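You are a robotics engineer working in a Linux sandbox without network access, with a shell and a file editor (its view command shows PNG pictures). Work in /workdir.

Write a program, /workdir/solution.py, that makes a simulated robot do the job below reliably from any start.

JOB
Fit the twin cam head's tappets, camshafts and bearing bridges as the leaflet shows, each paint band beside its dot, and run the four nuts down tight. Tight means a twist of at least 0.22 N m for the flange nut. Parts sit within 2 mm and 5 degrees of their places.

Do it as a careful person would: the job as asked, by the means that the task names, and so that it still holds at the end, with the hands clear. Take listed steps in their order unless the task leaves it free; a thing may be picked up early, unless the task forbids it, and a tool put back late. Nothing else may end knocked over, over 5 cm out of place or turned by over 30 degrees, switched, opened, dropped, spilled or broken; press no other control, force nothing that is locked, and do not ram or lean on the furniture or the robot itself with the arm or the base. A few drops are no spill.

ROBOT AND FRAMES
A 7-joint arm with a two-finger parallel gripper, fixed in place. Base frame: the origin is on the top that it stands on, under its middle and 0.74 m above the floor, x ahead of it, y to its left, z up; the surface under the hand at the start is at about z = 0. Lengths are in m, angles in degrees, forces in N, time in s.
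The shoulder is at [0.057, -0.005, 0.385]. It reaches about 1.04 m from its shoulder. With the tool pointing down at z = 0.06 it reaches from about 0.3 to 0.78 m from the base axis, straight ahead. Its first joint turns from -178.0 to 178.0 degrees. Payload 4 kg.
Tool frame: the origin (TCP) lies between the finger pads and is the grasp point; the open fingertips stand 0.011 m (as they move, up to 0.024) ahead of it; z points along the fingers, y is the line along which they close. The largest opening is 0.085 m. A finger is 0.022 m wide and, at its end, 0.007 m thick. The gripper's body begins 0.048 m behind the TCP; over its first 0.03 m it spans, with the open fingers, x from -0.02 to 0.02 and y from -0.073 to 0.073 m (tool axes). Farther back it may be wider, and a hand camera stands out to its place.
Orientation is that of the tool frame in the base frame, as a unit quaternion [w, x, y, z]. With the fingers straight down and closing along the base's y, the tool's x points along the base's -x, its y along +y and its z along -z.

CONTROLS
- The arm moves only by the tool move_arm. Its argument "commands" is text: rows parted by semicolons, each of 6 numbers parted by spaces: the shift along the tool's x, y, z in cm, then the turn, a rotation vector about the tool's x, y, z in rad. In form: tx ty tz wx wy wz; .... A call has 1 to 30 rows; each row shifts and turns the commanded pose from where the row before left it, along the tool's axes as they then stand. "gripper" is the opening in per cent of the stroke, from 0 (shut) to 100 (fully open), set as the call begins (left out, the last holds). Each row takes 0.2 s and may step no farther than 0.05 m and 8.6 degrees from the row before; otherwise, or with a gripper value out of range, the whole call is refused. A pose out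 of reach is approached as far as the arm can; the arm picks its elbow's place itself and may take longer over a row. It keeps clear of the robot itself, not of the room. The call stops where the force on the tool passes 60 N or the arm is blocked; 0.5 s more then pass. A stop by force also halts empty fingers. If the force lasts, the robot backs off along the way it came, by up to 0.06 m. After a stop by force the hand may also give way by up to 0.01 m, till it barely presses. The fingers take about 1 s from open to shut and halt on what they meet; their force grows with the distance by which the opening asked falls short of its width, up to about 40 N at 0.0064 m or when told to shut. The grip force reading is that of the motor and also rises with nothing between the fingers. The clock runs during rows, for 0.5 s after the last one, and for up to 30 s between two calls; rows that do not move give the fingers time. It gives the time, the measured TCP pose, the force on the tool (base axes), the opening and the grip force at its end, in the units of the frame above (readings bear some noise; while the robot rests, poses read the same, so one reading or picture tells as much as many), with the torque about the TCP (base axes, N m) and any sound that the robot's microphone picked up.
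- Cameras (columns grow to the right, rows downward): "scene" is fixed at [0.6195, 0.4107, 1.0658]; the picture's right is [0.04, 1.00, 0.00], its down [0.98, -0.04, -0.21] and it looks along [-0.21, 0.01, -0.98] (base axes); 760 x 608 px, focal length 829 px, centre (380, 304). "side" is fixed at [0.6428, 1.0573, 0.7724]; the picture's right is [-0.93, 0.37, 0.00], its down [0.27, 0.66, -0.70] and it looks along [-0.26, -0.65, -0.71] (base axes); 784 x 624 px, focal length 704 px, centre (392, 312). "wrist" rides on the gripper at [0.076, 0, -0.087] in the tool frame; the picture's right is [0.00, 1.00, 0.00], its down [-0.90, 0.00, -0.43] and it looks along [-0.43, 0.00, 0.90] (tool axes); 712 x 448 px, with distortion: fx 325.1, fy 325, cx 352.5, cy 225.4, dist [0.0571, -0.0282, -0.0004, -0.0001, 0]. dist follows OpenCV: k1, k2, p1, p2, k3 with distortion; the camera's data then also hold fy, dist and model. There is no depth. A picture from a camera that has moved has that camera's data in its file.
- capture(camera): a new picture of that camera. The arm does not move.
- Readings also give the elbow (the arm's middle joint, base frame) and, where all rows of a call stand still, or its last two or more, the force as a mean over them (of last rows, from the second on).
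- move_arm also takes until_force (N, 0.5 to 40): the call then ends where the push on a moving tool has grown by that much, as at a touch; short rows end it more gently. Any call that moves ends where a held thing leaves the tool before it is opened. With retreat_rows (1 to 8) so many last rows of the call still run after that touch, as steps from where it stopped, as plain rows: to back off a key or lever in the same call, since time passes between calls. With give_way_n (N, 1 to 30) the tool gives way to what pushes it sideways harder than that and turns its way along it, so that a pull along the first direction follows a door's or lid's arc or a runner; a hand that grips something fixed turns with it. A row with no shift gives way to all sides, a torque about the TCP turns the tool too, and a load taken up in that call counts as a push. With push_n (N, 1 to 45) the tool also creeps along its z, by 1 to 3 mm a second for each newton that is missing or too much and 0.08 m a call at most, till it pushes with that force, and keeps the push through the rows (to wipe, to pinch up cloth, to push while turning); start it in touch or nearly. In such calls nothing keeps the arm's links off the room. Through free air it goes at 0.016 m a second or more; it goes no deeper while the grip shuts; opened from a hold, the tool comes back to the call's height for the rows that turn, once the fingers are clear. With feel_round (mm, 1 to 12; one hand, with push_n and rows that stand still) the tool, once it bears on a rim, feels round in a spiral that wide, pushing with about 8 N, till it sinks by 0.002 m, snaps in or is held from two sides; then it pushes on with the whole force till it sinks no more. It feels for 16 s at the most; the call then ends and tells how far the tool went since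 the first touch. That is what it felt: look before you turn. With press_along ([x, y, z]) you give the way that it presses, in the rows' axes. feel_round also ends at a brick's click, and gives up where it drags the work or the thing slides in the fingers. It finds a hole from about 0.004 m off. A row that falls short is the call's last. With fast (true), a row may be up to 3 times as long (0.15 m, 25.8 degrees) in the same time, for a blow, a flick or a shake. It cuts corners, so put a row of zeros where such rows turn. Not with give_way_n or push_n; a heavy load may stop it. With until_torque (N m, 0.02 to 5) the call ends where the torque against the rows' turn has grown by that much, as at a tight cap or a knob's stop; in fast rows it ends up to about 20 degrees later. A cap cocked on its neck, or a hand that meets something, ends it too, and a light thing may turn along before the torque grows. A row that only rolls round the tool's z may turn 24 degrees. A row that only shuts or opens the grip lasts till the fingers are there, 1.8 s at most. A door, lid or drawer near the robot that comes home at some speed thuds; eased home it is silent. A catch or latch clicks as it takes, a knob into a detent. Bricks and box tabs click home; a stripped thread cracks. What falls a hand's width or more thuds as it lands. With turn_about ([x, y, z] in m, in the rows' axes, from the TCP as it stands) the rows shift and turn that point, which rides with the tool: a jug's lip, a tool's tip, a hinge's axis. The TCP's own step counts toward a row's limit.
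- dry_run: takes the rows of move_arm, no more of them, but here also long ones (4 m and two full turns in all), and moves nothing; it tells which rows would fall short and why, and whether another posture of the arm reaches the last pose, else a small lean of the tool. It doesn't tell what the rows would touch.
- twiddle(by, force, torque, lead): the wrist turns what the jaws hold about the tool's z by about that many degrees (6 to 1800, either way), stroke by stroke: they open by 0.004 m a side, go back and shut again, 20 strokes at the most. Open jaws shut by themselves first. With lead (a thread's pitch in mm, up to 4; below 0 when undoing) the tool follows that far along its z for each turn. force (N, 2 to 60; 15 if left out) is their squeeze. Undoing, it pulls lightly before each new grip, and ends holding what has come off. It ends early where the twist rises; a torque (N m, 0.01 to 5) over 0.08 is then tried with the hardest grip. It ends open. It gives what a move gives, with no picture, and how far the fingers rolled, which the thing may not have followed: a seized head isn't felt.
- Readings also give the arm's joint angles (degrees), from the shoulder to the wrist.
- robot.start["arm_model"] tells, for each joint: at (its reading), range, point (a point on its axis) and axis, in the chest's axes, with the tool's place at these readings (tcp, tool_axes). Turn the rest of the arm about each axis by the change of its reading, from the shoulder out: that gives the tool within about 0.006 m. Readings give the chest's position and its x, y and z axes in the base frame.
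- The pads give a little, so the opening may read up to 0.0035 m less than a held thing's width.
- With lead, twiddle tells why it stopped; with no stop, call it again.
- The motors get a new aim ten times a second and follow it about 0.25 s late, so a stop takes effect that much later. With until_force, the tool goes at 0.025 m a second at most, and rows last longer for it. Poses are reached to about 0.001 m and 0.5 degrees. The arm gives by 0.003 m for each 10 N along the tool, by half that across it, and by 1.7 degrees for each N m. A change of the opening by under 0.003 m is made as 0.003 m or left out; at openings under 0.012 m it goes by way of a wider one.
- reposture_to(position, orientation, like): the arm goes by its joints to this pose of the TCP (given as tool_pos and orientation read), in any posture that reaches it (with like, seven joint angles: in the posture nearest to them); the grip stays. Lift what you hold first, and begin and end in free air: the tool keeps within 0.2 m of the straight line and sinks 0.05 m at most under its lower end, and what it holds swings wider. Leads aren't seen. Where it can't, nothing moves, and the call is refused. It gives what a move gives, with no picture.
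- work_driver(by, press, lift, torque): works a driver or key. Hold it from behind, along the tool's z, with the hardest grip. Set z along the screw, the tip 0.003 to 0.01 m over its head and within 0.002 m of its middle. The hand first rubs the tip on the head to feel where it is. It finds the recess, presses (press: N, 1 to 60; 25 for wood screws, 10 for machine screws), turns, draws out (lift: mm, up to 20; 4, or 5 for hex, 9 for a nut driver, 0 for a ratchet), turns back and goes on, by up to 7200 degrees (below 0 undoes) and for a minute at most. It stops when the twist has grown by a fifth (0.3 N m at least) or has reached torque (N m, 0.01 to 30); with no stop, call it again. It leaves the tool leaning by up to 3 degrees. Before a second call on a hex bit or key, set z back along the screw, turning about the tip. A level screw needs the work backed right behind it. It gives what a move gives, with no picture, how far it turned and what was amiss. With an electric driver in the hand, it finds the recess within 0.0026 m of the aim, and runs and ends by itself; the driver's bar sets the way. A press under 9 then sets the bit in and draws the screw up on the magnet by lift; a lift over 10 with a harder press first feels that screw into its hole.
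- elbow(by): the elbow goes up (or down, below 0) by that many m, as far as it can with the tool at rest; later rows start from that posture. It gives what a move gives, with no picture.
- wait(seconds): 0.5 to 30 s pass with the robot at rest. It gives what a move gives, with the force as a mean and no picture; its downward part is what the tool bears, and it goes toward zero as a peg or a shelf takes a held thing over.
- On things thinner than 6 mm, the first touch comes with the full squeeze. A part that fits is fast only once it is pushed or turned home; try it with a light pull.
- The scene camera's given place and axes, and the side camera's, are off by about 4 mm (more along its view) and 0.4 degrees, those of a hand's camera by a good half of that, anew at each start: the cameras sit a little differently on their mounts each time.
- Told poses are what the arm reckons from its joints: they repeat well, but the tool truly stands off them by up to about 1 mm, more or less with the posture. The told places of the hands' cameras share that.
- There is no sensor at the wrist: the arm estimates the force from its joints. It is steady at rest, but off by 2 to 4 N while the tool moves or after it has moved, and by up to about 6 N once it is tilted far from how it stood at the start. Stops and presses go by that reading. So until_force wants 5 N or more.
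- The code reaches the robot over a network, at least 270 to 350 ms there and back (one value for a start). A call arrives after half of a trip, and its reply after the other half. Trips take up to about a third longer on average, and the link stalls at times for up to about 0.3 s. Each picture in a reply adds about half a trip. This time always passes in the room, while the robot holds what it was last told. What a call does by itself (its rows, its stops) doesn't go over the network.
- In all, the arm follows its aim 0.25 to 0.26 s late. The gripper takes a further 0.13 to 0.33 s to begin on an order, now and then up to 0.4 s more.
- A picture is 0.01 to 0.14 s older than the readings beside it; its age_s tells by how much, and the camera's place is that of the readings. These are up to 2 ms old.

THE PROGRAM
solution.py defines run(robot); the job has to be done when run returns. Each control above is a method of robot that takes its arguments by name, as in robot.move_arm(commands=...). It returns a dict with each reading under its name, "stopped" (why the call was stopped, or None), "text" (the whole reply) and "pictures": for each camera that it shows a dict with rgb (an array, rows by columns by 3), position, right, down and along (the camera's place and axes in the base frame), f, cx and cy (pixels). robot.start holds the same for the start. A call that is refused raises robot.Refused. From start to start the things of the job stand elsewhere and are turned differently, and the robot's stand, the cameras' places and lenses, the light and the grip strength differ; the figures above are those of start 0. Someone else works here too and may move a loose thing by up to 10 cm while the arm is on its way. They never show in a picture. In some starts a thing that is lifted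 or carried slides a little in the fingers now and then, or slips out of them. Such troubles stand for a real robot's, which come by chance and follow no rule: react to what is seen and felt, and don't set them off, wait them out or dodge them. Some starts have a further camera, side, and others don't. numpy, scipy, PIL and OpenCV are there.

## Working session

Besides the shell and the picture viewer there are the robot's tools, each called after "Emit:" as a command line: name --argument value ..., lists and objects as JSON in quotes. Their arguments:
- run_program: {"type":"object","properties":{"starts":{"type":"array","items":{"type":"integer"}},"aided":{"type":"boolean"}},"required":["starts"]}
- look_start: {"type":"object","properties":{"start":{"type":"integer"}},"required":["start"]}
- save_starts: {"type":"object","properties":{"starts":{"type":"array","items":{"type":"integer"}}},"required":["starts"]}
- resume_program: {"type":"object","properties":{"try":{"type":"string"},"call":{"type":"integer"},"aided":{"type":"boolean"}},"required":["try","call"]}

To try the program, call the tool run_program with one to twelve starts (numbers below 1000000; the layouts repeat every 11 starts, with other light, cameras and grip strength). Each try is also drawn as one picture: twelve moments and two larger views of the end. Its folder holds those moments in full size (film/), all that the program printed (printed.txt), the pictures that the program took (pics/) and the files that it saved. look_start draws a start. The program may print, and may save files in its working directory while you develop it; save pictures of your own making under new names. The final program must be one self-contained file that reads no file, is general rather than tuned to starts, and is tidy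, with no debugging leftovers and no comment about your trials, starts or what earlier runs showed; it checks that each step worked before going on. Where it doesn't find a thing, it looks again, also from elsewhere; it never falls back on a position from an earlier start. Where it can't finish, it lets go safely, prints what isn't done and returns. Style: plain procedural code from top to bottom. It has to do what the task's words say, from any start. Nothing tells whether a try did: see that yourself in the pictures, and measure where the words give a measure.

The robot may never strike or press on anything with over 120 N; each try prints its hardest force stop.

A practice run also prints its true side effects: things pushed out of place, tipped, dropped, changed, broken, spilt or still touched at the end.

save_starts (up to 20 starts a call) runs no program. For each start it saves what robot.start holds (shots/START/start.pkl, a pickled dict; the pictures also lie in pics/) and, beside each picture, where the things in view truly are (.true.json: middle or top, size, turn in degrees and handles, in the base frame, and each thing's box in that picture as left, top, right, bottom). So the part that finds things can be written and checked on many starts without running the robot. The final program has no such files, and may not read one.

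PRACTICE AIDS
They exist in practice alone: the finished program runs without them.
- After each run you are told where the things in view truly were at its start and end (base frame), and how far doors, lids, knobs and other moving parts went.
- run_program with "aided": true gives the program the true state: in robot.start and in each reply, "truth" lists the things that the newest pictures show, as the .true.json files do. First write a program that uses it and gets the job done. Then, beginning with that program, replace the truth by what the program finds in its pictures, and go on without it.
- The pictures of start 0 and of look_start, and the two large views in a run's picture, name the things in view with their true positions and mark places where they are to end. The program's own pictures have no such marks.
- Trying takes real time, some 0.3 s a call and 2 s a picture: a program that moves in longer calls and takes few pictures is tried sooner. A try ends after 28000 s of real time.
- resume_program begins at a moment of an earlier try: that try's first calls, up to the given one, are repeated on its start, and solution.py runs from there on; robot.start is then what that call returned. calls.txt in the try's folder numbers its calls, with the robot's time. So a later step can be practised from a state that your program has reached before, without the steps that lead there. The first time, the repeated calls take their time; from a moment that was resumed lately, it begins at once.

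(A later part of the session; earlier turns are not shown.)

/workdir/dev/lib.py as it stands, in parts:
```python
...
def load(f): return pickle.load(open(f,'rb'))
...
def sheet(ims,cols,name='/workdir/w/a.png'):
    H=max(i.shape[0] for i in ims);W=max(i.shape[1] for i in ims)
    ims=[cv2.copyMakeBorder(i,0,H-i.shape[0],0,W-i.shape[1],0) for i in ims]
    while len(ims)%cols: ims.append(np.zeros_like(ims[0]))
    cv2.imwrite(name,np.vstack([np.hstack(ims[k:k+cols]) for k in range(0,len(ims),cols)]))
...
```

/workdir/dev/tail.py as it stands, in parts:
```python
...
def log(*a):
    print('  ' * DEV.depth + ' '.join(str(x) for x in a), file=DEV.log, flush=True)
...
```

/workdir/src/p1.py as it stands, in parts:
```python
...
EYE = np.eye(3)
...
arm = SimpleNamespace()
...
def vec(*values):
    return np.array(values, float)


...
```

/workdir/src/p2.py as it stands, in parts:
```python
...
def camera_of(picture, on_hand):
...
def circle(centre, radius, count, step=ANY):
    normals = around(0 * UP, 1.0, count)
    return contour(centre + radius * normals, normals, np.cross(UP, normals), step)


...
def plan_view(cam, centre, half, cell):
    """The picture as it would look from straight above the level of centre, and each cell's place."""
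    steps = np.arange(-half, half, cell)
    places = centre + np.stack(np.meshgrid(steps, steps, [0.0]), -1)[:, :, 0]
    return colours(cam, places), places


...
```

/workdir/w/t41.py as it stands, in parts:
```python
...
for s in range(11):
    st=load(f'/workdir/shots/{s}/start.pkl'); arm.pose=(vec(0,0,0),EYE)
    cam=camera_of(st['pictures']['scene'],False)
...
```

```bash
cd /workdir && cat dev/build.py dev/tail.py dev/smoke.py dev/lib.py; cat dev/x_drop.py dev/x_deep.py; ls dev w runs
```

```text
import sys,re
src=''.join(open('/workdir/src/%s.py'%f).read() for f in ('p1','p2','p3'))
def dev_source(extra=''):
    names=set(re.findall(r'^def (\w+)',src,re.M))
    enter=[n for n in 'learn_camera find_head survey find_part fit_part pick insert run_down tighten put_back seat recover stand_up'.split() if n in names]
    exit_=[n for n in 'fit parts_in plan_for head_in tray_in calibrate height_over find_nut lower_to feel_in'.split() if n in names]
    return src+'\nTRACE_ENTER=%r\nTRACE_EXIT=%r\n'%(enter,exit_)+open('/workdir/dev/tail.py').read()+extra
if __name__=='__main__':
    if sys.argv[1:]==['final']: out=src
    else: out=dev_source(''.join('\n'+open(f).read() for f in sys.argv[1:]))
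    compile(out,'solution','exec'); open('/workdir/solution.py','w').write(out); print(len(out.split('\n')),'lines')


# ================================================================ development only
import pickle, time, traceback, warnings, sys
warnings.simplefilter('ignore')
np.set_printoptions(precision=1, suppress=True, linewidth=220)
DEV = SimpleNamespace(log=None, n=0, pic=0, clock=0, depth=0, replay=False)
def log(*a):
    print('  ' * DEV.depth + ' '.join(str(x) for x in a), file=DEV.log, flush=True)
def show(v):
    if isinstance(v, tuple) and len(v) == 2 and isinstance(v[1], np.ndarray) and v[1].shape == (3, 3):
        if v[1][2, 2] < 0:
            y, l = yaw_and_lean(v[1]); return '<%s y%.1f l%s>' % (v[0] * 1000, y / DEG, l / DEG)
        return '<%s y%.1f>' % (v[0] * 1000, heading(v[1][:, 0]) / DEG)
    if isinstance(v, SimpleNamespace):
        if hasattr(v, 'share'):
            return '{%s %s n%d s%.2f m%.2f d%s %s}' % (v.kind, show(v.pose), v.count, v.share, v.match, v.shift[:3] * 1000, v.shift[3:] / DEG)
        if hasattr(v, 'image'): return 'pic%s' % getattr(v, 'n', '?')
        return '{' + ' '.join('%s=%s' % (k, show(x)) for k, x in vars(v).items()) + '}'
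    if isinstance(v, np.ndarray): return str(v * 1000)
    if isinstance(v, (float, np.floating)): return '%.4f' % v
    if isinstance(v, dict): return '..'
    if isinstance(v, list): return '[' + ' '.join(show(x) for x in v[:4]) + ']'
    return str(v)
class Spy:
    def __init__(self, robot):
        self.robot = robot; self.start = robot.start; self.Refused = robot.Refused
        self.f = open('replies.pkl', 'wb') if not DEV.replay else None
        self.keep('start', {}, robot.start)
    def keep(self, name, kw, r):
        if self.f:
            q = dict(r); q['pictures'] = {k: dict(p, rgb=cv2.imencode('.png', p['rgb'], [cv2.IMWRITE_PNG_COMPRESSION, 1])[1]) for k, p in (r.get('pictures') or {}).items()}
            pickle.dump((name, kw, q), self.f); self.f.flush()
    def __getattr__(self, name):
        def call(**kw):
            r = getattr(self.robot, name)(**kw); DEV.n += 1
            self.keep(name, kw, r)
            if name == 'dry_run':
                if 'every row is in reach' not in r['text']: log('#%d dry' % DEV.n, r['text'][:90].replace('\n', ' '))
                return r
            if name == 'capture': DEV.pic += 1
            else: DEV.clock = r['clock']; DEV.last = r
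            return r
        return call
_follow = follow
def follow(poses, **kw):
    out = _follow(poses, **kw); r = DEV.last
    skip = ('chest', 'elbow', 'orientation', 'joint', 'clock', 'tool_pos', 'wrist_force', 'torque', 'finger_gap', 'gripper_force', 'mean force')
    log('#%d t%.1f %dr %s e%s F%s T%.2f g%.1f/%.0f j7 %.0f' % (DEV.n, r['clock'], len(poses), show(arm.pose), (arm.pose[0] - poses[-1][0]) * 1000, arm.force, arm.twist, arm.gap * 1000, r['gripper_force'], arm.last_joint / DEG),
        ' '.join('%s=%s' % (k, show(v)) for k, v in kw.items() if k != 'touching'), ' ; '.join(l[:110] for l in r['text'].split('\n') if not l.startswith(skip)))
    return out
_snapshot = snapshot
def snapshot(name='wrist'):
    before = arm.pose
    cam = _snapshot(name); cam.n = DEV.n
    log('#%d pic %s settle%s e%s' % (DEV.n, name, (arm.pose[0] - before[0]) * 1000, (arm.pose[0] - arm.aim[0]) * 1000))
    if not DEV.replay:
        pickle.dump((DEV.n, {k: v for k, v in vars(world).items()}, {k: v for k, v in vars(arm).items() if k != 'robot'}), DEV.states); DEV.states.flush()
    return cam
def traced(name, enter=True):
    f = globals()[name]
    def g(*a, **kw):
        caller = sys._getframe(1).f_code.co_name
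        if name == 'fit' and caller in ('<listcomp>', 'parts_in', 'head_in'): return f(*a, **kw)
        if enter: log('>', name, *[show(x) for x in a]); DEV.depth += 1
        try: out = f(*a, **kw)
        finally: DEV.depth -= enter
        if name in ('parts_in', 'driver_in') and not out: return out
        log('<', name, caller if name == 'fit' else '', show(out))
        return out
    globals()[name] = g
for _n in TRACE_ENTER: traced(_n)
for _n in TRACE_EXIT: traced(_n, False)
_run = run
def run(robot):
    DEV.log = DEV.log or open('log.txt', 'w'); t0 = time.time()
    if not DEV.replay: DEV.states = open('states.pkl', 'wb')
    try:
        _run(Spy(robot))
    except Exception:
        log(traceback.format_exc()); print(traceback.format_exc()[-600:])
    log('END mount', world.mount[0] * 1000, turn_of(world.mount[1]) / DEG * 10, 'balance', world.balance * 100)
    print('robot time %.0f, calls %d, pics %d, real %.0f' % (DEV.clock, DEV.n, DEV.pic, time.time() - t0))
"""Kinematic smoke test: real code paths, ideal perception results."""
import sys,os,pickle,numpy as np
sys.path.insert(0,'/workdir/dev'); import build
os.makedirs('/workdir/w/smoke',exist_ok=True); os.chdir('/workdir/w/smoke')
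G={'__name__':'sol'}; exec(compile(build.dev_source(),'solution','exec'),G); globals().update({k:v for k,v in G.items() if not k.startswith('__')})
import json,glob
S=int(sys.argv[1]); st=pickle.load(open(f'/workdir/shots/{S}/start.pkl','rb'))
T={}
for f in glob.glob(f'/workdir/shots/{S}/pics/*.true.json'):
    for t in json.load(open(f))['things']: T[(t['name'],tuple(t['centre']))]=t
T=list(T.values()); h=[t for t in T if t['name']=='twin cam head'][0]; H=(vec(*h['centre'][:2],0),spin(h['yaw']*DEG))
L=[]
for t in T:
    k={'bearing bridge':'bridge','flange nut':'nut'}.get(t['name'],t['name'])
    if k in PARTS:
        A=spin((t['yaw']+90*(k=='bridge')+30*(k=='nut'))*DEG); L.append(SimpleNamespace(kind=k,pose=(vec(*t['centre'][:2],PARTS[k].rest)-0.008*A[:,0]*('cam' in k),A)))
N=[t for t in L if t.kind=='nut']
if len(N)>1: L.append(SimpleNamespace(kind='nut',pose=(2*N[-1].pose[0]-N[-2].pose[0],N[0].pose[1])))
class Fake:
    Refused=Exception; start=st
    def __init__(s):
        w,x,y,z=st['orientation']; s.P=(vec(*st['tool_pos']),Rotation.from_quat([x,y,z,w]).as_matrix()); s.gap=.085; s.t=0; s.j=st['joint angles'][6]*DEG; s.turns=0; s.tw=0
        s.rel=(CAMERA,s.P[1].T@told_pose(st['pictures']['wrist'])[1])
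    def dry_run(s,commands):
        assert len(commands.split(';'))<=30; return {'text':'every row is in reach'}
    def capture(s,camera):
        p=dict(st['pictures'][camera]); s.t+=.55
        if camera=='wrist': c=compose(s.P,s.rel); p['position']=c[0]; p['right'],p['down'],p['along']=c[1].T
        return {'pictures':{camera:p},'text':''}
    def move_arm(s,commands,gripper=None,**kw):
        rows=[np.array(r.split(),float) for r in commands.split(';')]; assert len(rows)<=30; stopped=None
        if gripper is not None:
            s.t+=1.2; s.gap=gripper*STROKE/100
            if gripper==0:
                near=[t for t in L if norm(t.pose[0]-s.P[0])<.035]
                s.gap=PARTS[near[0].kind].width if near else .013
                if near: L[:]=[t for t in L if t is not near[0]]; s.turns=0
        for v in rows:
            pure=not np.any(np.abs(v[:5])>1e-5)
            assert norm(v[:3])<=5 and norm(v[3:])<=(24 if pure else 8.6)*DEG,v
            r0=roll_of(s.P); s.P=compose(s.P,(v[:3]/100,turned(v[3:]))); s.j+=wrap(roll_of(s.P)-r0)*.75; s.t+=.2*max(1,abs(v[5])/DEG/12)
            assert abs(s.j)<176*DEG,s.j/DEG
            if s.gap<.014 and pure: s.turns+=v[5]
            s.tw=min(max(0,s.turns/DEG-2180)*.023,.5)
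            if s.gap<.0135 and s.turns>2200*DEG: s.gap=.014
            if s.tw>kw.get('until_torque',9): stopped='twist as was asked'; s.turns=2180*DEG; s.tw=0; s.gap=.013; break
        s.t+=.85; x,y,z,w=Rotation.from_matrix(s.P[1]).as_quat()
        return dict(st,tool_pos=s.P[0],orientation=[w,x,y,z],finger_gap=s.gap,clock=s.t,stopped=stopped,text='',pictures={},torque=[0,0,s.tw],**{'joint angles':[0]*6+[s.j/DEG]})
def ideal(name,f):
    real=G[name]
    def g(*a,**k): return f(real(*a,**k),*a,**k)
    G[name]=g
def good(kind,pose): return SimpleNamespace(kind=kind,pose=pose,shift=np.zeros(6),spread=np.zeros(6),count=200,share=1,match=1)
G['head_in']=lambda *a:H; G['calibrate']=lambda *a:H
ideal('fit',lambda r,kind,pose,*a,**k:good(kind,pose)); ideal('convincing',lambda *a:True); ideal('mean_colour',lambda *a:np.full(3,100.))
G['parts_in']=lambda cam,kind,c,half:[good(t.kind,t.pose) for t in L if t.kind==kind and norm(t.pose[0]-c)<half]
G['DEV'].replay=True
G['run'](Fake())
import pickle, glob, json, time
for f in ('p1','p2','p3'): exec(compile(open('/workdir/src/%s.py'%f).read(),f,'exec'))
np.set_printoptions(precision=4, suppress=True, linewidth=200)
def load(f): return pickle.load(open(f,'rb'))
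arm.bias=np.zeros(3); world.mount=(np.zeros(3),np.eye(3)); world.balance=np.ones(3,np.float32); world.fitted=[]; world.held=None
def truth_of(s):
    T={}
    for f in glob.glob(f'/workdir/shots/{s}/pics/*.true.json'):
        for t in json.load(open(f))['things']: T[(t['name'],tuple(t['centre']))]=t
    return list(T.values())
def draw(cam,things,name=None,sc=2):
    im=np.nan_to_num(cam.image,nan=128).clip(0,255).astype(np.uint8)[:,:,::-1]; im=cv2.resize(im,None,fx=sc,fy=sc,interpolation=cv2.INTER_CUBIC)
    for k,pose in things:
        for u,v in project(cam,outline_of(k,pose,cam)[:,0]): cv2.circle(im,(int(round((u+.5)*sc-.5)),int(round((v+.5)*sc-.5))),1,(0,255,255),-1)
    if name: cv2.imwrite(name,im)
    return im
def cam_from(f,gap=None):
    p=load(f); arm.pose=(p['p'],p['R']); arm.gap=p.get('gap',0.0852) if gap is None else gap
    return camera_of(p,True)
def stream(f):
    out=[]
    with open(f,'rb') as h:
        while True:
            try: out.append(pickle.load(h))
            except EOFError: return out
import warnings; warnings.simplefilter('ignore')
_cache={}
def run_data(run):
    if run not in _cache: _cache[run]=(stream('/workdir/runs/%s/replies.pkl'%run),{s[0]:s for s in stream('/workdir/runs/%s/states.pkl'%run)})
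    return _cache[run]
def decoded(p): return dict(p,rgb=cv2.imdecode(p['rgb'],cv2.IMREAD_COLOR))
def at(run,n):
    """restore world/arm as at picture n and return its cam"""
    R,S=run_data(run); vars(world).update(S[n][1]); vars(arm).update(S[n][2])
    name,p=list(R[n][2]['pictures'].items())[0]
    return camera_of(decoded(p),name=='wrist')
def raw(run,n): return list(map(decoded,run_data(run)[0][n][2]['pictures'].values()))[0]['rgb']
def sheet(ims,cols,name='/workdir/w/a.png'):
    H=max(i.shape[0] for i in ims);W=max(i.shape[1] for i in ims)
    ims=[cv2.copyMakeBorder(i,0,H-i.shape[0],0,W-i.shape[1],0) for i in ims]
    while len(ims)%cols: ims.append(np.zeros_like(ims[0]))
    cv2.imwrite(name,np.vstack([np.hstack(ims[k:k+cols]) for k in range(0,len(ims),cols)]))
def sh(t): return '{%s %s y%.1f n%d s%.2f m%.2f d%s %s}'%(t.kind,(t.pose[0]*1000).round(1),heading(t.pose[1][:,0])/DEG,t.count,t.share,t.match,(t.shift[:3]*1000).round(1),(t.shift[3:]/DEG).round(1))
def do_job(todo):
    rng = np.random.default_rng(int(arm.robot.start['pictures']['scene']['rgb'].sum()) % 100000)
    learn_camera(); find_trays()
    for colour in ('green', 'blue'): survey_tray(colour)
    dropped = []
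    order = ['inlet tappet', 'nut', 'exhaust tappet', 'nut', 'bridge', ['inlet camshaft', 'exhaust camshaft'][rng.integers(2)]]
    for kind in order:
        if not loose(kind): continue
        place = [p for k, p in todo if k == kind][0]
        set_jaws(opening(kind))
        thing = min(loose(kind), key=lambda thing: norm(thing.pose[0] - world.head[0]))
        plan = plan_for(thing, place)
        world.loose = [other for other in world.loose if other is not thing]
        if not (plan and pick(thing, plan)): continue
        a, b = aloft(arm.aim), aloft(tool_for(plan.put))
        s = rng.uniform(0.15, 0.9)
        yaw, lean = yaw_and_lean(a[1])
        lean = lean + vec(rng.uniform(-35, 35), rng.uniform(-35, 35)) * DEG * (0.4 if 'cam' in kind else 1)
        p = a[0] + s * (b[0] - a[0])
        travel(drawn_in((p + 0.01 * UP, attitude(yaw, lean))))
        set_jaws(0.05); world.held = None
        move((arm.aim[0], attitude(yaw)))
        look_at(vec(*p[:2], 0.02), 0.33)
        truth = arm.robot.capture(camera='wrist')['truth']; truth = truth['things'] if isinstance(truth, dict) else truth
        name = {'nut': 'flange nut', 'bridge': 'bearing bridge'}.get(kind, kind)
        known = [t.pose[0] for t in loose(kind)] + [d[1] for d in dropped if d[0] == kind]
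        new = [t for t in truth if t['name'] == name and all(norm(vec(*t['centre'][:2]) - k[:2]) > 0.012 for k in known)]
        log('DROP', kind, 'from', show(p), 'truth', new)
        if not new: continue
        c = vec(*new[0]['centre']); dropped.append((kind, c))
        cams = []
        first = 1 if wrist_roll() > 0 else -1
        for roll in (110, 0, -110):
            cams.append(look_at(c, 0.2, first * roll * DEG).n)
        low = raised(arm.aim, 0)
        axes = arm.aim[1]; low = (c - axes @ (CAMERA + 0.15 * unit(vec(-0.35, 0, 0.94))), axes)
        pts = top_points(head_boxes() + world.driver + [b for t in world.loose for b in part_boxes(t.kind, t.pose)])
        if min(clearance(raised(low, u), 0.05, pts) for u in (0, .03, .06)) > 0.012 and in_reach(low):
            move(aloft(low), low); cams.append(snapshot().n); move(aloft(low))
        log('VIEWS', kind, list(c), cams)
    todo.clear()
for _k in ('inlet tappet', 'exhaust tappet'):
    PARTS[_k] = PARTS[_k]._replace(bite=0.017, slack=0.012)
_do_job = do_job
def do_job(todo):
    del todo[4:]
    _do_job(todo)
dev:
base0.py
base1.py
build.py
e1.py
e2.py
e3.py
e4.py
e5.py
e6.py
e7.py
e8.py
lib.py
mont.py
off.py
pics.py
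smoke.py
tail.py
x_deep.py
x_drop.py
x_offset.py
x_short.py

runs:
002_start2
003_start0
004_start0
005_start0
006_start0
007_start0
008_start0
009_start0
010_start11
011_start0
012_start0
012_start2
013_start0
013_start2
014_start0
014_start2
014_start6
014_start9
015_start0
015_start2
015_start7
015_start9
016_start1
016_start10
016_start13
016_start18
016_start3
016_start4
016_start5
016_start8
017_start20
017_start21
017_start22
017_start23
017_start24
017_start25
017_start26
017_start27
017_start28
017_start29
017_start30
017_start31
018_start0
018_start1
018_start2
018_start3
018_start4
018_start5
018_start6
018_start7
018_start8
018_start9
019_start10
019_start27
019_start30
019_start31

w:
a.png
b.png
ba.pkl
c.png
drops.py
i_0.png
i_1.png
i_10.png
i_11.png
i_2.png
i_3.png
i_4.png
i_5.png
i_6.png
i_7.png
i_8.png
i_9.png
m0.png
m1.png
m2.png
mount0.pkl
smoke
src_v14
src_v16
src_v19
t1.py
t10.py
t11.py
t12.py
t13.py
t14.py
t15.py
t16.py
t17.py
t18.py
t19.py
t2.py
t20.py
t21.py
t22.py
t23.py
t24.py
t25.py
t26.py
t27.py
t28.py
t29.py
t3.py
t30.py
t31.py
t4.py
t40.py
t41.py
t42.py
t43.py
t44.py
t45.py
t46.py
t47.py
t48.py
t5.py
t6.py
t7.py
t8.py
t9.py
v_b0.png
v_b1.png
v_b2.png
v_g0.png
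v_g1.png
v_g2.png
v_g3.png
```

View /workdir/start0/pics/000_scene.png

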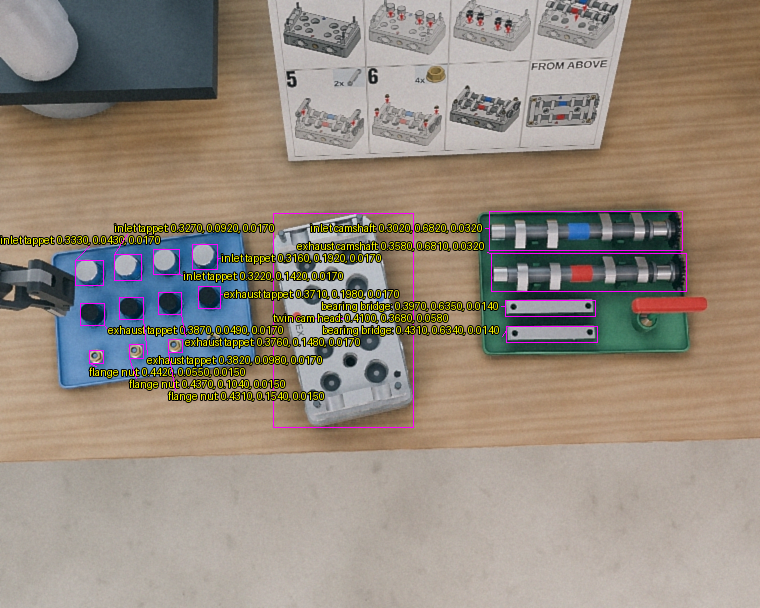

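View /workdir/start0/pics/000_side.png

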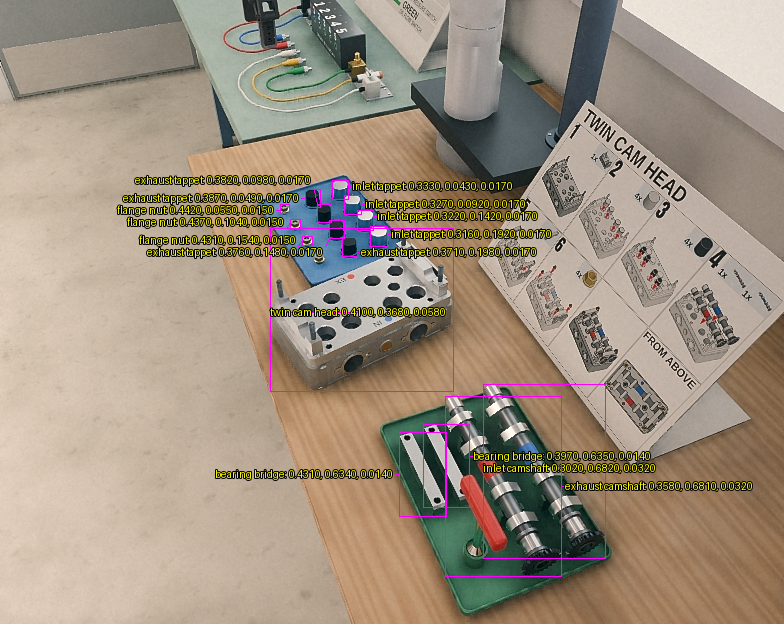

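```bash
cd /workdir && cat w/drops.py w/t46.py dev/pics.py; grep -h DROP runs/018_start*/log.txt | cut -c1-330
```

```text
exec(open('/workdir/dev/lib.py').read())
import re,ast
def drops():
    out=[]
    for s in range(10):
        run='018_start%d'%s; last=None
        for l in open('/workdir/runs/%s/log.txt'%run):
            if l.startswith('DROP'):
                last=ast.literal_eval(l.split('truth',1)[1].strip())
            if l.startswith('VIEWS'):
                kind=re.match(r'VIEWS (.*?) \[',l).group(1); pics=ast.literal_eval(l[l.rindex('['):].strip())
                out.append(SimpleNamespace(run=run,kind=kind,t=last[0],c=vec(*last[0]['centre']),pics=pics))
    return out
def crop(cam,c,half,size):
    u,v=project(cam,c); s=half*cam.focus[0]/norm(eye_of(cam)[0]-c)
    M=np.array([[size/2/s,0,size/2-u*size/2/s],[0,size/2/s,size/2-v*size/2/s]])
    return cv2.warpAffine(np.nan_to_num(cam.image,nan=128).clip(0,255).astype(np.uint8)[:,:,::-1],M,(size,size),flags=cv2.INTER_CUBIC)
def tilt_of(pose): return np.arccos(np.clip(pose[1][2,2],-1,1))/DEG
def draw_whole(cam,kind,pose,c,half,size):
    u,v=project(cam,c); s=half*cam.focus[0]/norm(eye_of(cam)[0]-c); im=crop(cam,c,half,size)
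    for p in project(cam,outline_of(kind,pose,cam,True)[:,0]):
        q=(p-(u,v))*size/2/s+size/2; cv2.circle(im,(int(round(q[0])),int(round(q[1]))),1,(0,255,255),-1)
    return im
exec(open('/workdir/w/drops.py').read())
import sys
rng=np.random.default_rng(1); ims=[]
for d in drops():
    if sys.argv[1] in d.kind and d.c[2]>0:
        cams=[at(d.run,n) for n in d.pics[:3]]
        if d.c[2]<0.045 and 'cam' not in d.kind: cams=[without(c,head_boxes()) for c in cams]
        t0=time.time(); r=lying_at(d.kind,d.c+rng.uniform(-1,1,3)*(.006,.006,.005),cams)
        m=compose(r.pose,(middle_of(d.kind),EYE))[0]
        print(d.run[9:],d.kind,'tilt',d.t['tilt'],'got %.0f'%tilt_of(r.pose),'err',((m-d.c)*1000).round(1),'score %.2f e%.2f h%.2f'%(r.score,r.edges,r.hue),'%.1fs'%(time.time()-t0))
        ims+=[draw_whole(c,d.kind,r.pose,d.c,float(sys.argv[2]),int(sys.argv[3])) for c in cams]
sheet(ims,int(sys.argv[4]))
# usage: pics.py run cols scale n[@x0,y0,x1,y1] ...   -> w/a.png
import sys
exec(open('/workdir/dev/lib.py').read())
run,cols,sc=sys.argv[1],int(sys.argv[2]),float(sys.argv[3]); ims=[]
for a in sys.argv[4:]:
    r=run
    if ':' in a: r,a=a.split(':')
    n,*c=a.split('@'); im=raw(r,int(n))[:,:,::-1]
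    if c: x0,y0,x1,y1=map(int,c[0].split(',')); im=im[y0:y1,x0:x1]
    im=cv2.resize(im,None,fx=sc,fy=sc,interpolation=cv2.INTER_CUBIC if sc>1 else cv2.INTER_AREA)
    cv2.putText(im,(r[9:]+' ' if r!=run else '')+n,(4,16),0,.55,(0,255,255),2); ims.append(im)
sheet(ims,cols)
DROP inlet tappet from [326.3 311.7 170. ] truth [{'name': 'inlet tappet', 'centre': [1.425, 0.71, -0.726], 'size': [0.028, 0.028, 0.024], 'yaw': -21.0, 'tilt': 90, 'foot_top_z': [-0.744, -0.708]}]
DROP nut from [394.5 231.9 170. ] truth []
DROP exhaust tappet from [348.  301.8 170. ] truth [{'name': 'exhaust tappet', 'centre': [0.167, 0.226, 0.012], 'size': [0.024, 0.024, 0.024], 'yaw': 119.0, 'tilt': 180, 'foot_top_z': [0.0, 0.024]}]
DROP nut from [346.2 266.1 170. ] truth [{'name': 'flange nut', 'centre': [0.289, 0.271, 0.004], 'size': [0.017, 0.017, 0.008], 'yaw': 123.0, 'tilt': 180, 'foot_top_z': [0.0, 0.008]}]
DROP inlet camshaft from [399.2 430.3 170. ] truth [{'name': 'inlet camshaft', 'centre': [0.384, 0.441, 0.066], 'size': [0.239, 0.047, 0.047], 'yaw': 94.0, 'tilt': 61, 'foot_top_z': [-0.009, 0.141]}]
DROP inlet tappet from [370.7 254.4 170. ] truth [{'name': 'inlet tappet', 'centre': [0.411, 0.269, 0.014], 'size': [0.028, 0.028, 0.024], 'yaw': 119.0, 'tilt': 90, 'foot_top_z': [0.0, 0.029]}]
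DROP nut from [432.4 246.8 170. ] truth []
DROP exhaust tappet from [394.9 261.  170. ] truth [{'name': 'exhaust tappet', 'centre': [0.392, 0.252, 0.012], 'size': [0.024, 0.024, 0.024], 'yaw': 10.0, 'tilt': 90, 'foot_top_z': [-0.002, 0.026]}]
DROP nut from [466.3 323.5 170. ] truth [{'name': 'flange nut', 'centre': [0.423, 0.242, 0.008], 'size': [0.017, 0.017, 0.008], 'yaw': -14.0, 'tilt': 94, 'foot_top_z': [-0.004, 0.019]}]
DROP exhaust camshaft from [377.5 591.8 170. ] truth [{'name': 'exhaust camshaft', 'centre': [0.378, 0.592, 0.051], 'size': [0.239, 0.047, 0.047], 'yaw': 84.0, 'tilt': 16, 'foot_top_z': [0.0, 0.101]}]
DROP inlet tappet from [430.7 267.8 170. ] truth [{'name': 'inlet tappet', 'centre': [0.618, 0.236, 0.022], 'size': [0.028, 0.028, 0.024], 'yaw': -57.0, 'tilt': 147, 'foot_top_z': [0.002, 0.043]}]
DROP nut from [487.5 343.4 170. ] truth []
DROP exhaust tappet from [485.2 314.8 170. ] truth [{'name': 'exhaust tappet', 'centre': [0.645, 0.368, 0.017], 'size': [0.024, 0.024, 0.024], 'yaw': -137.0, 'tilt': 90, 'foot_top_z': [0.003, 0.031]}]
DROP nut from [486.3 344.1 170. ] truth [{'name': 'flange nut', 'centre': [0.477, 0.276, 0.004], 'size': [0.017, 0.017, 0.008], 'yaw': 40.0, 'tilt': 180, 'foot_top_z': [0.0, 0.008]}]
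DROP exhaust camshaft from [134.5 326.4 170. ] truth [{'name': 'exhaust camshaft', 'centre': [0.138, 0.318, 0.06], 'size': [0.239, 0.047, 0.047], 'yaw': 172.0, 'tilt': 17, 'foot_top_z': [0.002, 0.117]}]
DROP inlet tappet from [319.1 160.9 170. ] truth [{'name': 'inlet tappet', 'centre': [0.293, 0.131, 0.019], 'size': [0.028, 0.028, 0.024], 'yaw': 169.0, 'tilt': 90, 'foot_top_z': [0.001, 0.037]}]
DROP nut from [416. 133. 170.] truth []
DROP exhaust tappet from [385.2 228.4 170. ] truth [{'name': 'exhaust tappet', 'centre': [0.353, 0.165, 0.012], 'size': [0.024, 0.024, 0.024], 'yaw': -124.0, 'tilt': 90, 'foot_top_z': [-0.005, 0.029]}]
DROP nut from [412.1 141.8 170. ] truth [{'name': 'flange nut', 'centre': [0.426, 0.18, 0.004], 'size': [0.017, 0.017, 0.008], 'yaw': 84.0, 'tilt': 0, 'foot_top_z': [0.0, 0.008]}]
DROP exhaust camshaft from [380.6 463.4 170. ] truth [{'name': 'exhaust camshaft', 'centre': [0.385, 0.463, 0.08], 'size': [0.239, 0.047, 0.047], 'yaw': 95.0, 'tilt': 47, 'foot_top_z': [0.018, 0.142]}]
DROP inlet tappet from [401.1 381.8 170. ] truth [{'name': 'inlet tappet', 'centre': [0.384, 0.336, 0.074], 'size': [0.028, 0.028, 0.024], 'yaw': -180.0, 'tilt': 0, 'foot_top_z': [0.062, 0.086]}]
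DROP nut from [375.5 424.6 170. ] truth []
DROP exhaust tappet from [494.1 352.1 170. ] truth [{'name': 'exhaust tappet', 'centre': [0.436, 0.376, 0.012], 'size': [0.024, 0.024, 0.024], 'yaw': 106.0, 'tilt': 90, 'foot_top_z': [-0.005, 0.029]}]
DROP nut from [380.5 426.  170. ] truth [{'name': 'flange nut', 'centre': [0.38, 0.398, 0.05], 'size': [0.017, 0.017, 0.008], 'yaw': -133.0, 'tilt': 0, 'foot_top_z': [0.046, 0.054]}]
DROP exhaust camshaft from [ 52. 334. 170.] truth [{'name': 'exhaust camshaft', 'centre': [0.054, 0.342, 0.032], 'size': [0.239, 0.047, 0.047], 'yaw': -172.0, 'tilt': 32, 'foot_top_z': [-0.002, 0.066]}]
DROP inlet tappet from [326.7 106.6 170. ] truth [{'name': 'inlet tappet', 'centre': [0.318, 0.105, 0.017], 'size': [0.028, 0.028, 0.024], 'yaw': 98.0, 'tilt': 0, 'foot_top_z': [0.005, 0.029]}]
DROP nut from [438.6 177.  170. ] truth []
DROP exhaust tappet from [392.2 165.2 170. ] truth [{'name': 'exhaust tappet', 'centre': [0.333, 0.181, 0.012], 'size': [0.024, 0.024, 0.024], 'yaw': 14.0, 'tilt': 90, 'foot_top_z': [-0.004, 0.028]}]
DROP nut from [440.4 129.2 170. ] truth [{'name': 'flange nut', 'centre': [0.451, 0.111, 0.007], 'size': [0.017, 0.017, 0.008], 'yaw': 105.0, 'tilt': 98, 'foot_top_z': [-0.004, 0.019]}]
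DROP exhaust camshaft from [371.6 491.5 170. ] truth [{'name': 'exhaust camshaft', 'centre': [0.377, 0.495, 0.028], 'size': [0.239, 0.047, 0.047], 'yaw': 95.0, 'tilt': 35, 'foot_top_z': [-0.021, 0.077]}]
DROP inlet tappet from [534.7 323.3 170. ] truth [{'name': 'inlet tappet', 'centre': [0.587, 0.275, 0.019], 'size': [0.028, 0.028, 0.024], 'yaw': 120.0, 'tilt': 90, 'foot_top_z': [-0.001, 0.038]}]
DROP nut from [518.8 413.2 170. ] truth []
DROP exhaust tappet from [520.  379.2 170. ] truth [{'name': 'exhaust tappet', 'centre': [0.493, 0.376, 0.012], 'size': [0.024, 0.024, 0.024], 'yaw': -82.0, 'tilt': 90, 'foot_top_z': [-0.003, 0.027]}]
DROP nut from [570.8 421.  170. ] truth [{'name': 'flange nut', 'centre': [0.517, 0.37, 0.007], 'size': [0.017, 0.017, 0.008], 'yaw': 131.0, 'tilt': 103, 'foot_top_z': [-0.005, 0.02]}]
DROP bridge from [158.5 430.7 170. ] truth [{'name': 'bearing bridge', 'centre': [0.145, 0.437, 0.019], 'size': [0.016, 0.112, 0.018], 'yaw': 82.0, 'tilt': 12, 'foot_top_z': [0.005, 0.032]}]
DROP inlet camshaft from [ 87.9 338.9 170. ] truth [{'name': 'inlet camshaft', 'centre': [0.099, 0.334, 0.033], 'size': [0.239, 0.047, 0.047], 'yaw': 171.0, 'tilt': 80, 'foot_top_z': [-0.015, 0.081]}]
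DROP inlet tappet from [448.  316.2 170. ] truth [{'name': 'inlet tappet', 'centre': [0.429, 0.323, 0.014], 'size': [0.028, 0.028, 0.024], 'yaw': -128.0, 'tilt': 90, 'foot_top_z': [-0.003, 0.031]}]
DROP nut from [414.  406.6 170. ] truth []
DROP exhaust tappet from [355.4 374.8 170. ] truth [{'name': 'exhaust tappet', 'centre': [0.382, 0.39, 0.012], 'size': [0.024, 0.024, 0.024], 'yaw': -41.0, 'tilt': 90, 'foot_top_z': [-0.005, 0.029]}]
DROP nut from [460.3 398.5 170. ] truth [{'name': 'flange nut', 'centre': [0.528, 0.364, 0.009], 'size': [0.017, 0.017, 0.008], 'yaw': 51.0, 'tilt': 180, 'foot_top_z': [0.005, 0.013]}]
DROP inlet camshaft from [141.2 290.3 170. ] truth [{'name': 'inlet camshaft', 'centre': [0.125, 0.275, 0.058], 'size': [0.239, 0.047, 0.047], 'yaw': 180.0, 'tilt': 139, 'foot_top_z': [-0.004, 0.12]}]
DROP inlet tappet from [463.9 255.1 170. ] truth [{'name': 'inlet tappet', 'centre': [0.501, 0.302, 0.019], 'size': [0.028, 0.028, 0.024], 'yaw': 19.0, 'tilt': 90, 'foot_top_z': [0.004, 0.034]}]
DROP nut from [323.9 248.  170. ] truth []
DROP exhaust tappet from [433.6 284.5 170. ] truth [{'name': 'exhaust tappet', 'centre': [0.329, 0.302, 0.012], 'size': [0.024, 0.024, 0.024], 'yaw': 169.0, 'tilt': 0, 'foot_top_z': [0.0, 0.024]}]
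DROP nut from [353.3 261.3 170. ] truth [{'name': 'flange nut', 'centre': [0.316, 0.253, 0.004], 'size': [0.017, 0.017, 0.008], 'yaw': -91.0, 'tilt': 180, 'foot_top_z': [0.0, 0.008]}]
DROP inlet camshaft from [112.5 300.4 170. ] truth [{'name': 'inlet camshaft', 'centre': [0.112, 0.279, 0.061], 'size': [0.239, 0.047, 0.047], 'yaw': -176.0, 'tilt': 38, 'foot_top_z': [0.003, 0.118]}]
DROP inlet tappet from [470.5 -68.8 170. ] truth [{'name': 'inlet tappet', 'centre': [0.501, -0.182, 0.012], 'size': [0.028, 0.028, 0.024], 'yaw': -99.0, 'tilt': 180, 'foot_top_z': [0.0, 0.024]}]
DROP nut from [420.3 -65.2 170. ] truth []
DROP exhaust tappet from [488.1 -87.1 170. ] truth [{'name': 'exhaust tappet', 'centre': [0.535, -0.176, 0.012], 'size': [0.024, 0.024, 0.024], 'yaw': 167.0, 'tilt': 90, 'foot_top_z': [-0.005, 0.029]}]
DROP nut from [ 550.4 -111.4  170. ] truth [{'name': 'flange nut', 'centre': [0.496, -0.073, 0.004], 'size': [0.017, 0.017, 0.008], 'yaw': 101.0, 'tilt': 0, 'foot_top_z': [0.0, 0.008]}]
```

```bash
cd /workdir && python3 - <<'E'
exec(open('/workdir/dev/lib.py').read())
ims=[]
for s in range(11):
    st=load(f'shots/{s}/start.pkl'); arm.pose=(np.zeros(3),EYE)
    cam=camera_of(st['pictures']['scene'],False)
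    flat,pl=plan_view(cam,vec(0.3,0.2,0),0.62,0.003)
    im=np.nan_to_num(flat,nan=60).astype(np.uint8)[:,:,::-1].copy()
    o=((vec(0,0,0)-pl[0,0])/0.003)[:2].astype(int)
    for r in (0.02,0.3,0.5,0.7): cv2.circle(im,tuple(map(int,o)),int(r/0.003),(0,255,255),1)
    im=np.ascontiguousarray(im[::-1]); cv2.putText(im,str(s),(5,25),0,.9,(0,0,255),2); ims.append(im)
sheet(ims,4)
E
```

```text
(no output)
```

View /workdir/w/a.png

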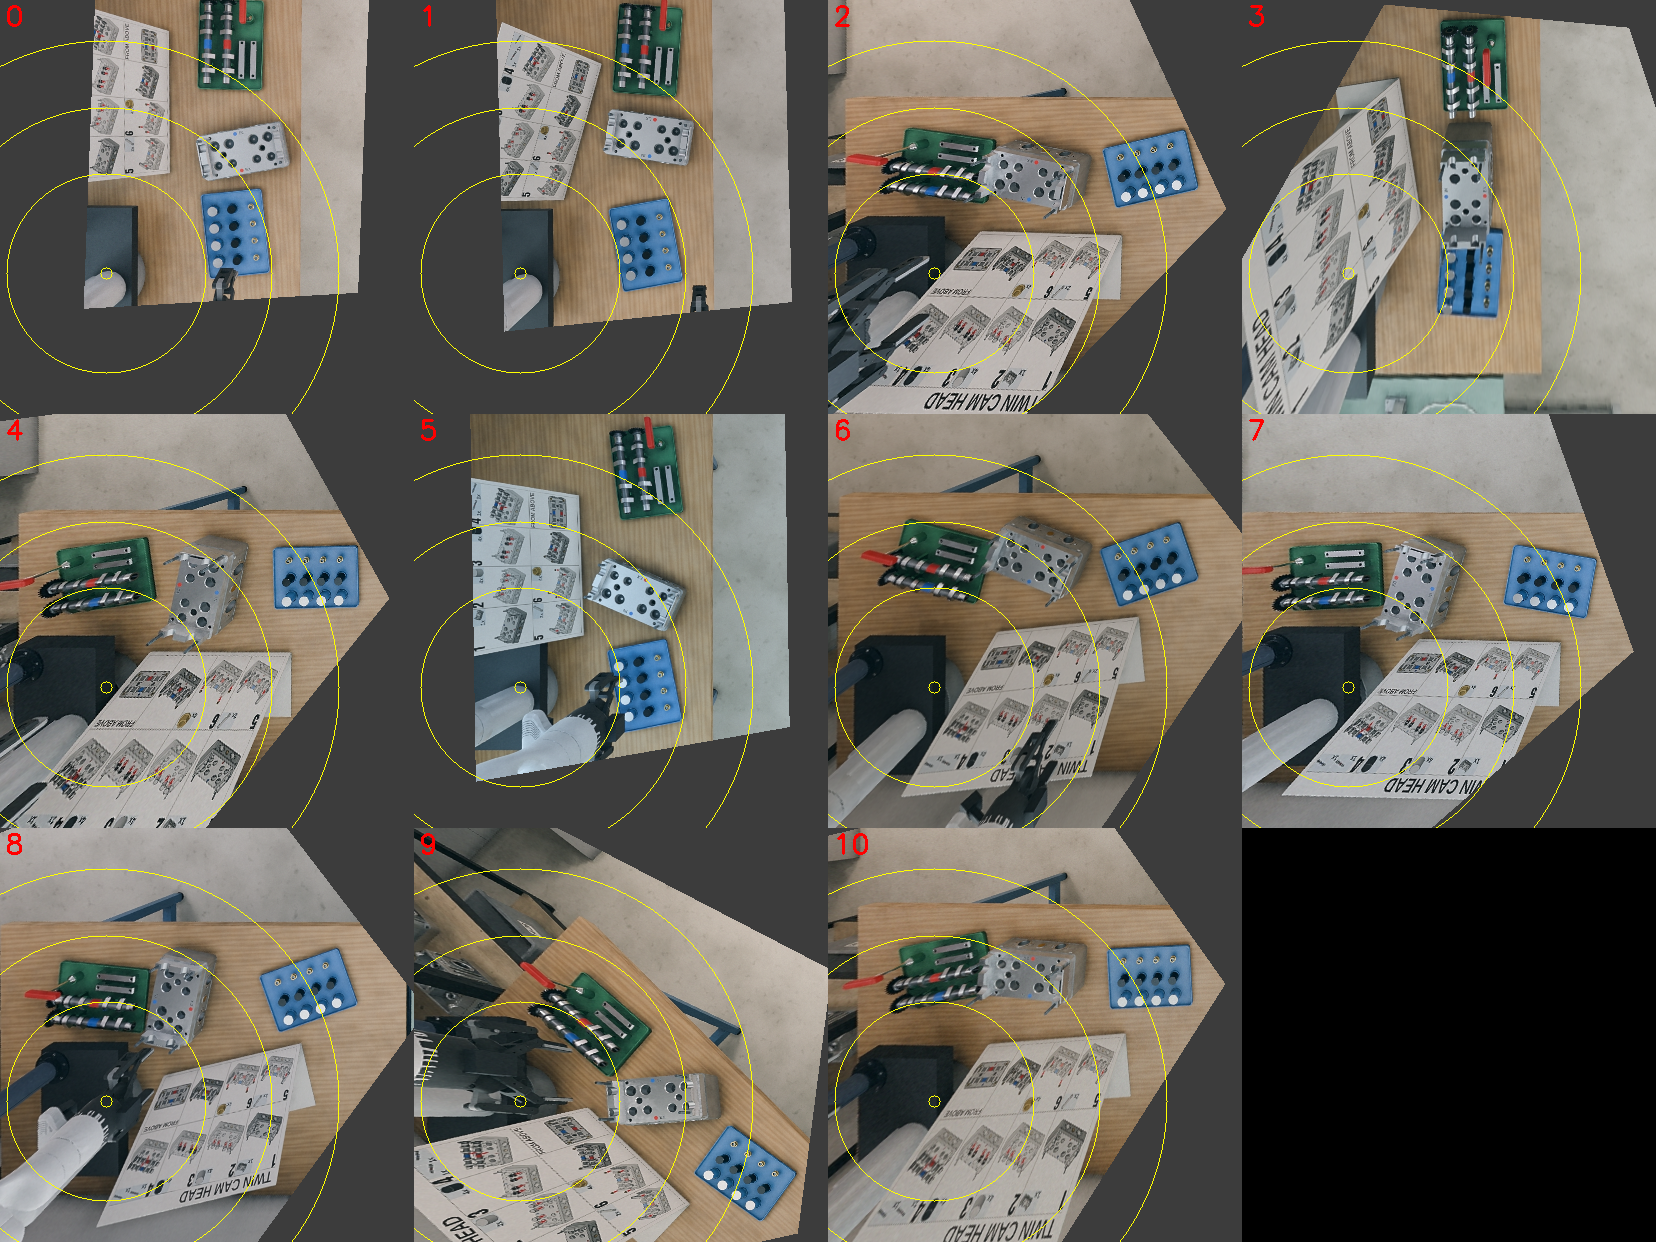

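```bash
cd /workdir && cat > w/t50.py <<'E'
import re,glob,numpy as np,collections
D=collections.defaultdict(list)
for f in glob.glob('/workdir/runs/01[679]_start*/log.txt'):
    for l in open(f):
        m=re.search(r'< fit measure_held \{(.*?) <.*n(\d+) s([\d.]+) m[\d.]+ d\[(.*?)\]',l)
        if m: D[m.group(1)].append([int(m.group(2)),float(m.group(3))]+[float(x) for x in m.group(4).split()])
for k,v in D.items():
    v=np.array(v); print(k,len(v),'n',np.percentile(v[:,0],[2,10,50]),'s',np.percentile(v[:,1],[2,10,50]).round(2),'|x|',np.percentile(abs(v[:,2]),[50,90,98,100]).round(1),'|z|',np.percentile(abs(v[:,4]),[50,90,100]).round(1))
E
python3 w/t50.py; cat w/t43.py; grep -n "find_nut" runs/017_start21/log.txt | tail -3; tail -22 runs/017_start21/log.txt | cut -c1-220
```

```text
inlet tappet 198 n [ 7.94 13.   22.  ] s [0.32 0.49 0.85] |x| [0.2 1.2 1.7 2.8] |z| [0.2 0.4 0.5]
exhaust tappet 128 n [10. 14. 20.] s [0.41 0.54 0.8 ] |x| [0.2 1.  1.3 1.6] |z| [0.1 0.2 0.4]
inlet camshaft 30 n [36.16 38.8  50.  ] s [0.71 0.76 0.94] |x| [0.4 1.1 1.7 2.3] |z| [0.2 0.3 0.5]
exhaust camshaft 30 n [41.  45.8 52. ] s [0.93 0.93 0.96] |x| [0.3 1.  1.1 1.2] |z| [0.1 0.3 0.5]
bridge 56 n [43.1 46.  52. ] s [0.76 0.8  0.88] |x| [0.1 0.4 0.8 0.8] |z| [0.4 0.7 1. ]
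nut 95 n [15.28 19.   25.  ] s [0.56 0.69 0.93] |x| [0.2 1.1 1.3 1.7] |z| [0.1 0.2 0.2]
exec(open('/workdir/w/drops.py').read())
import sys
ims=[]
for a in sys.argv[1:]:
    run,n=a.split(':'); cam=at(run,int(n)); pose=compose(cam.tool,world.held)
    im=draw(cam,[(world.kind,pose)],sc=3)[780:1344,780:1340].copy(); cv2.putText(im,a,(3,14),0,.5,(0,255,255),1); ims.append(im)
sheet(ims,3)
879:  < find_nut  <[228.3 470.4 116.4] y-68.4>
896:  < fit find_nut {nut <[228.5 469.7 115.3] y-7.8> n21 s0.39 m0.31 d[ 0.4 -0.6  0. ] [ 0.  -0.   9.2]}
897:  < find_nut  None
  < find_nut  <[228.3 470.4 116.4] y-68.4>
  #544 t892.1 1r <[227.9 471.1 135.3] y-128.6 l[-0.1 -0.2]> e[-0.4  0.7  0.1] F[-0.5  1.1 -2.6] T0.06 g21.3/0 j7 120  
  #545 t893.8 1r <[228.7 470.6 135.9] y-128.6 l[-0.  -0.1]> e[0.4 0.2 0.7] F[ 1.9  0.1 -3.1] T0.01 g12.9/35 j7 120 gap=0 
  #546 t901.0 24r <[228.1 472.2 134.5] y-55.0 l[-0.3  0.1]> e[-0.2  1.8  0.3] F[-0.6  1.6 -1.8] T0.17 g12.9/35 j7 -98 until_torque=0.2200 stopped in row 22: the torque grew by the amount asked; the commanded pose is now 
  #547 t902.3 2r <[228.  472.1 134.4] y-58.7 l[-0.4  0.5]> e[-0.1 -0.1 -0.1] F[-0.9  0.9 -1.2] T0.14 g12.9/34 j7 -101  
  #548 t903.6 2r <[228.1 472.2 134.4] y-62.7 l[-0.5  0.5]> e[ 0.   0.  -0.1] F[ 1.8  0.8 -2.1] T0.14 g12.9/35 j7 -105  
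  #549 t904.8 2r <[228.1 472.2 134.4] y-66.6 l[-0.4  0.4]> e[ 0.   0.  -0.1] F[ 0.2  0.6 -3.8] T0.22 g12.9/34 j7 -108  
  #550 t906.0 2r <[228.2 472.2 134.4] y-70.6 l[-0.4  0.6]> e[ 0.1  0.  -0.1] F[ 1.3 -0.7 -3. ] T0.18 g12.9/35 j7 -111  
  #551 t907.2 2r <[228.2 472.3 134.4] y-74.7 l[-0.4  0.5]> e[ 0.1  0.1 -0.1] F[-0.8 -0.4 -3.3] T0.10 g12.9/35 j7 -115  
  #552 t908.5 2r <[228.3 472.3 134.4] y-78.6 l[-0.4  0.5]> e[ 0.2  0.1 -0.1] F[ 0.6 -0.2 -2.7] T-0.06 g12.9/35 j7 -118  
  #553 t909.7 2r <[228.4 472.3 134.3] y-82.7 l[-0.5  0.5]> e[ 0.3  0.1 -0.2] F[ 2.   1.3 -3.6] T0.00 g12.9/35 j7 -121  
  #554 t910.9 2r <[228.4 472.3 134.3] y-86.9 l[-0.5  0.5]> e[ 0.3  0.1 -0.2] F[ 0.3  1.7 -2.1] T-0.04 g12.9/35 j7 -125  
  #555 t912.1 2r <[228.5 472.4 134.3] y-90.6 l[-0.4  0.6]> e[ 0.4  0.2 -0.2] F[-1.3  1.6 -1.8] T-0.03 g12.9/34 j7 -128  
  #556 t913.4 2r <[228.9 472.3 134.4] y-94.8 l[-0.5  0.1]> e[ 0.8  0.1 -0.1] F[ 1.8  3.1 -2.4] T0.11 g12.9/35 j7 -131  
  #557 t914.8 1r <[227.7 471.5 134.4] y-94.8 l[-0.5  0.1]> e[-0.4 -0.7 -0.1] F[-0.2  0.9 -1.4] T-0.06 g21.3/0 j7 -131 gap=0.0210 
  #558 t920.1 22r <[228.1 472.  139.5] y-154.5 l[-0.2 -0.5]> e[ 0.  -0.2  0. ] F[-0.6  1.8 -1.3] T0.04 g21.3/0 j7 102  
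  #559 pic wrist settle[ 0.1 -0.1  0.1] e[ 0. -0.  0.]
  < fit find_nut {nut <[228.5 469.7 115.3] y-7.8> n21 s0.39 m0.31 d[ 0.4 -0.6  0. ] [ 0.  -0.   9.2]}
  < find_nut  None
< run_down  False
#560 t922.4 4r <[228.  471.9 250.4] y-154.7 l[-0.3 -0.6]> e[-0.3 -0.1  0.4] F[ 0.5  1.1 -3.5] T0.01 g21.3/0 j7 108  
END mount [-0.8  1.7 -0.6] [2.  2.4 1.8] balance [ 97.8 101.  101.2]
```

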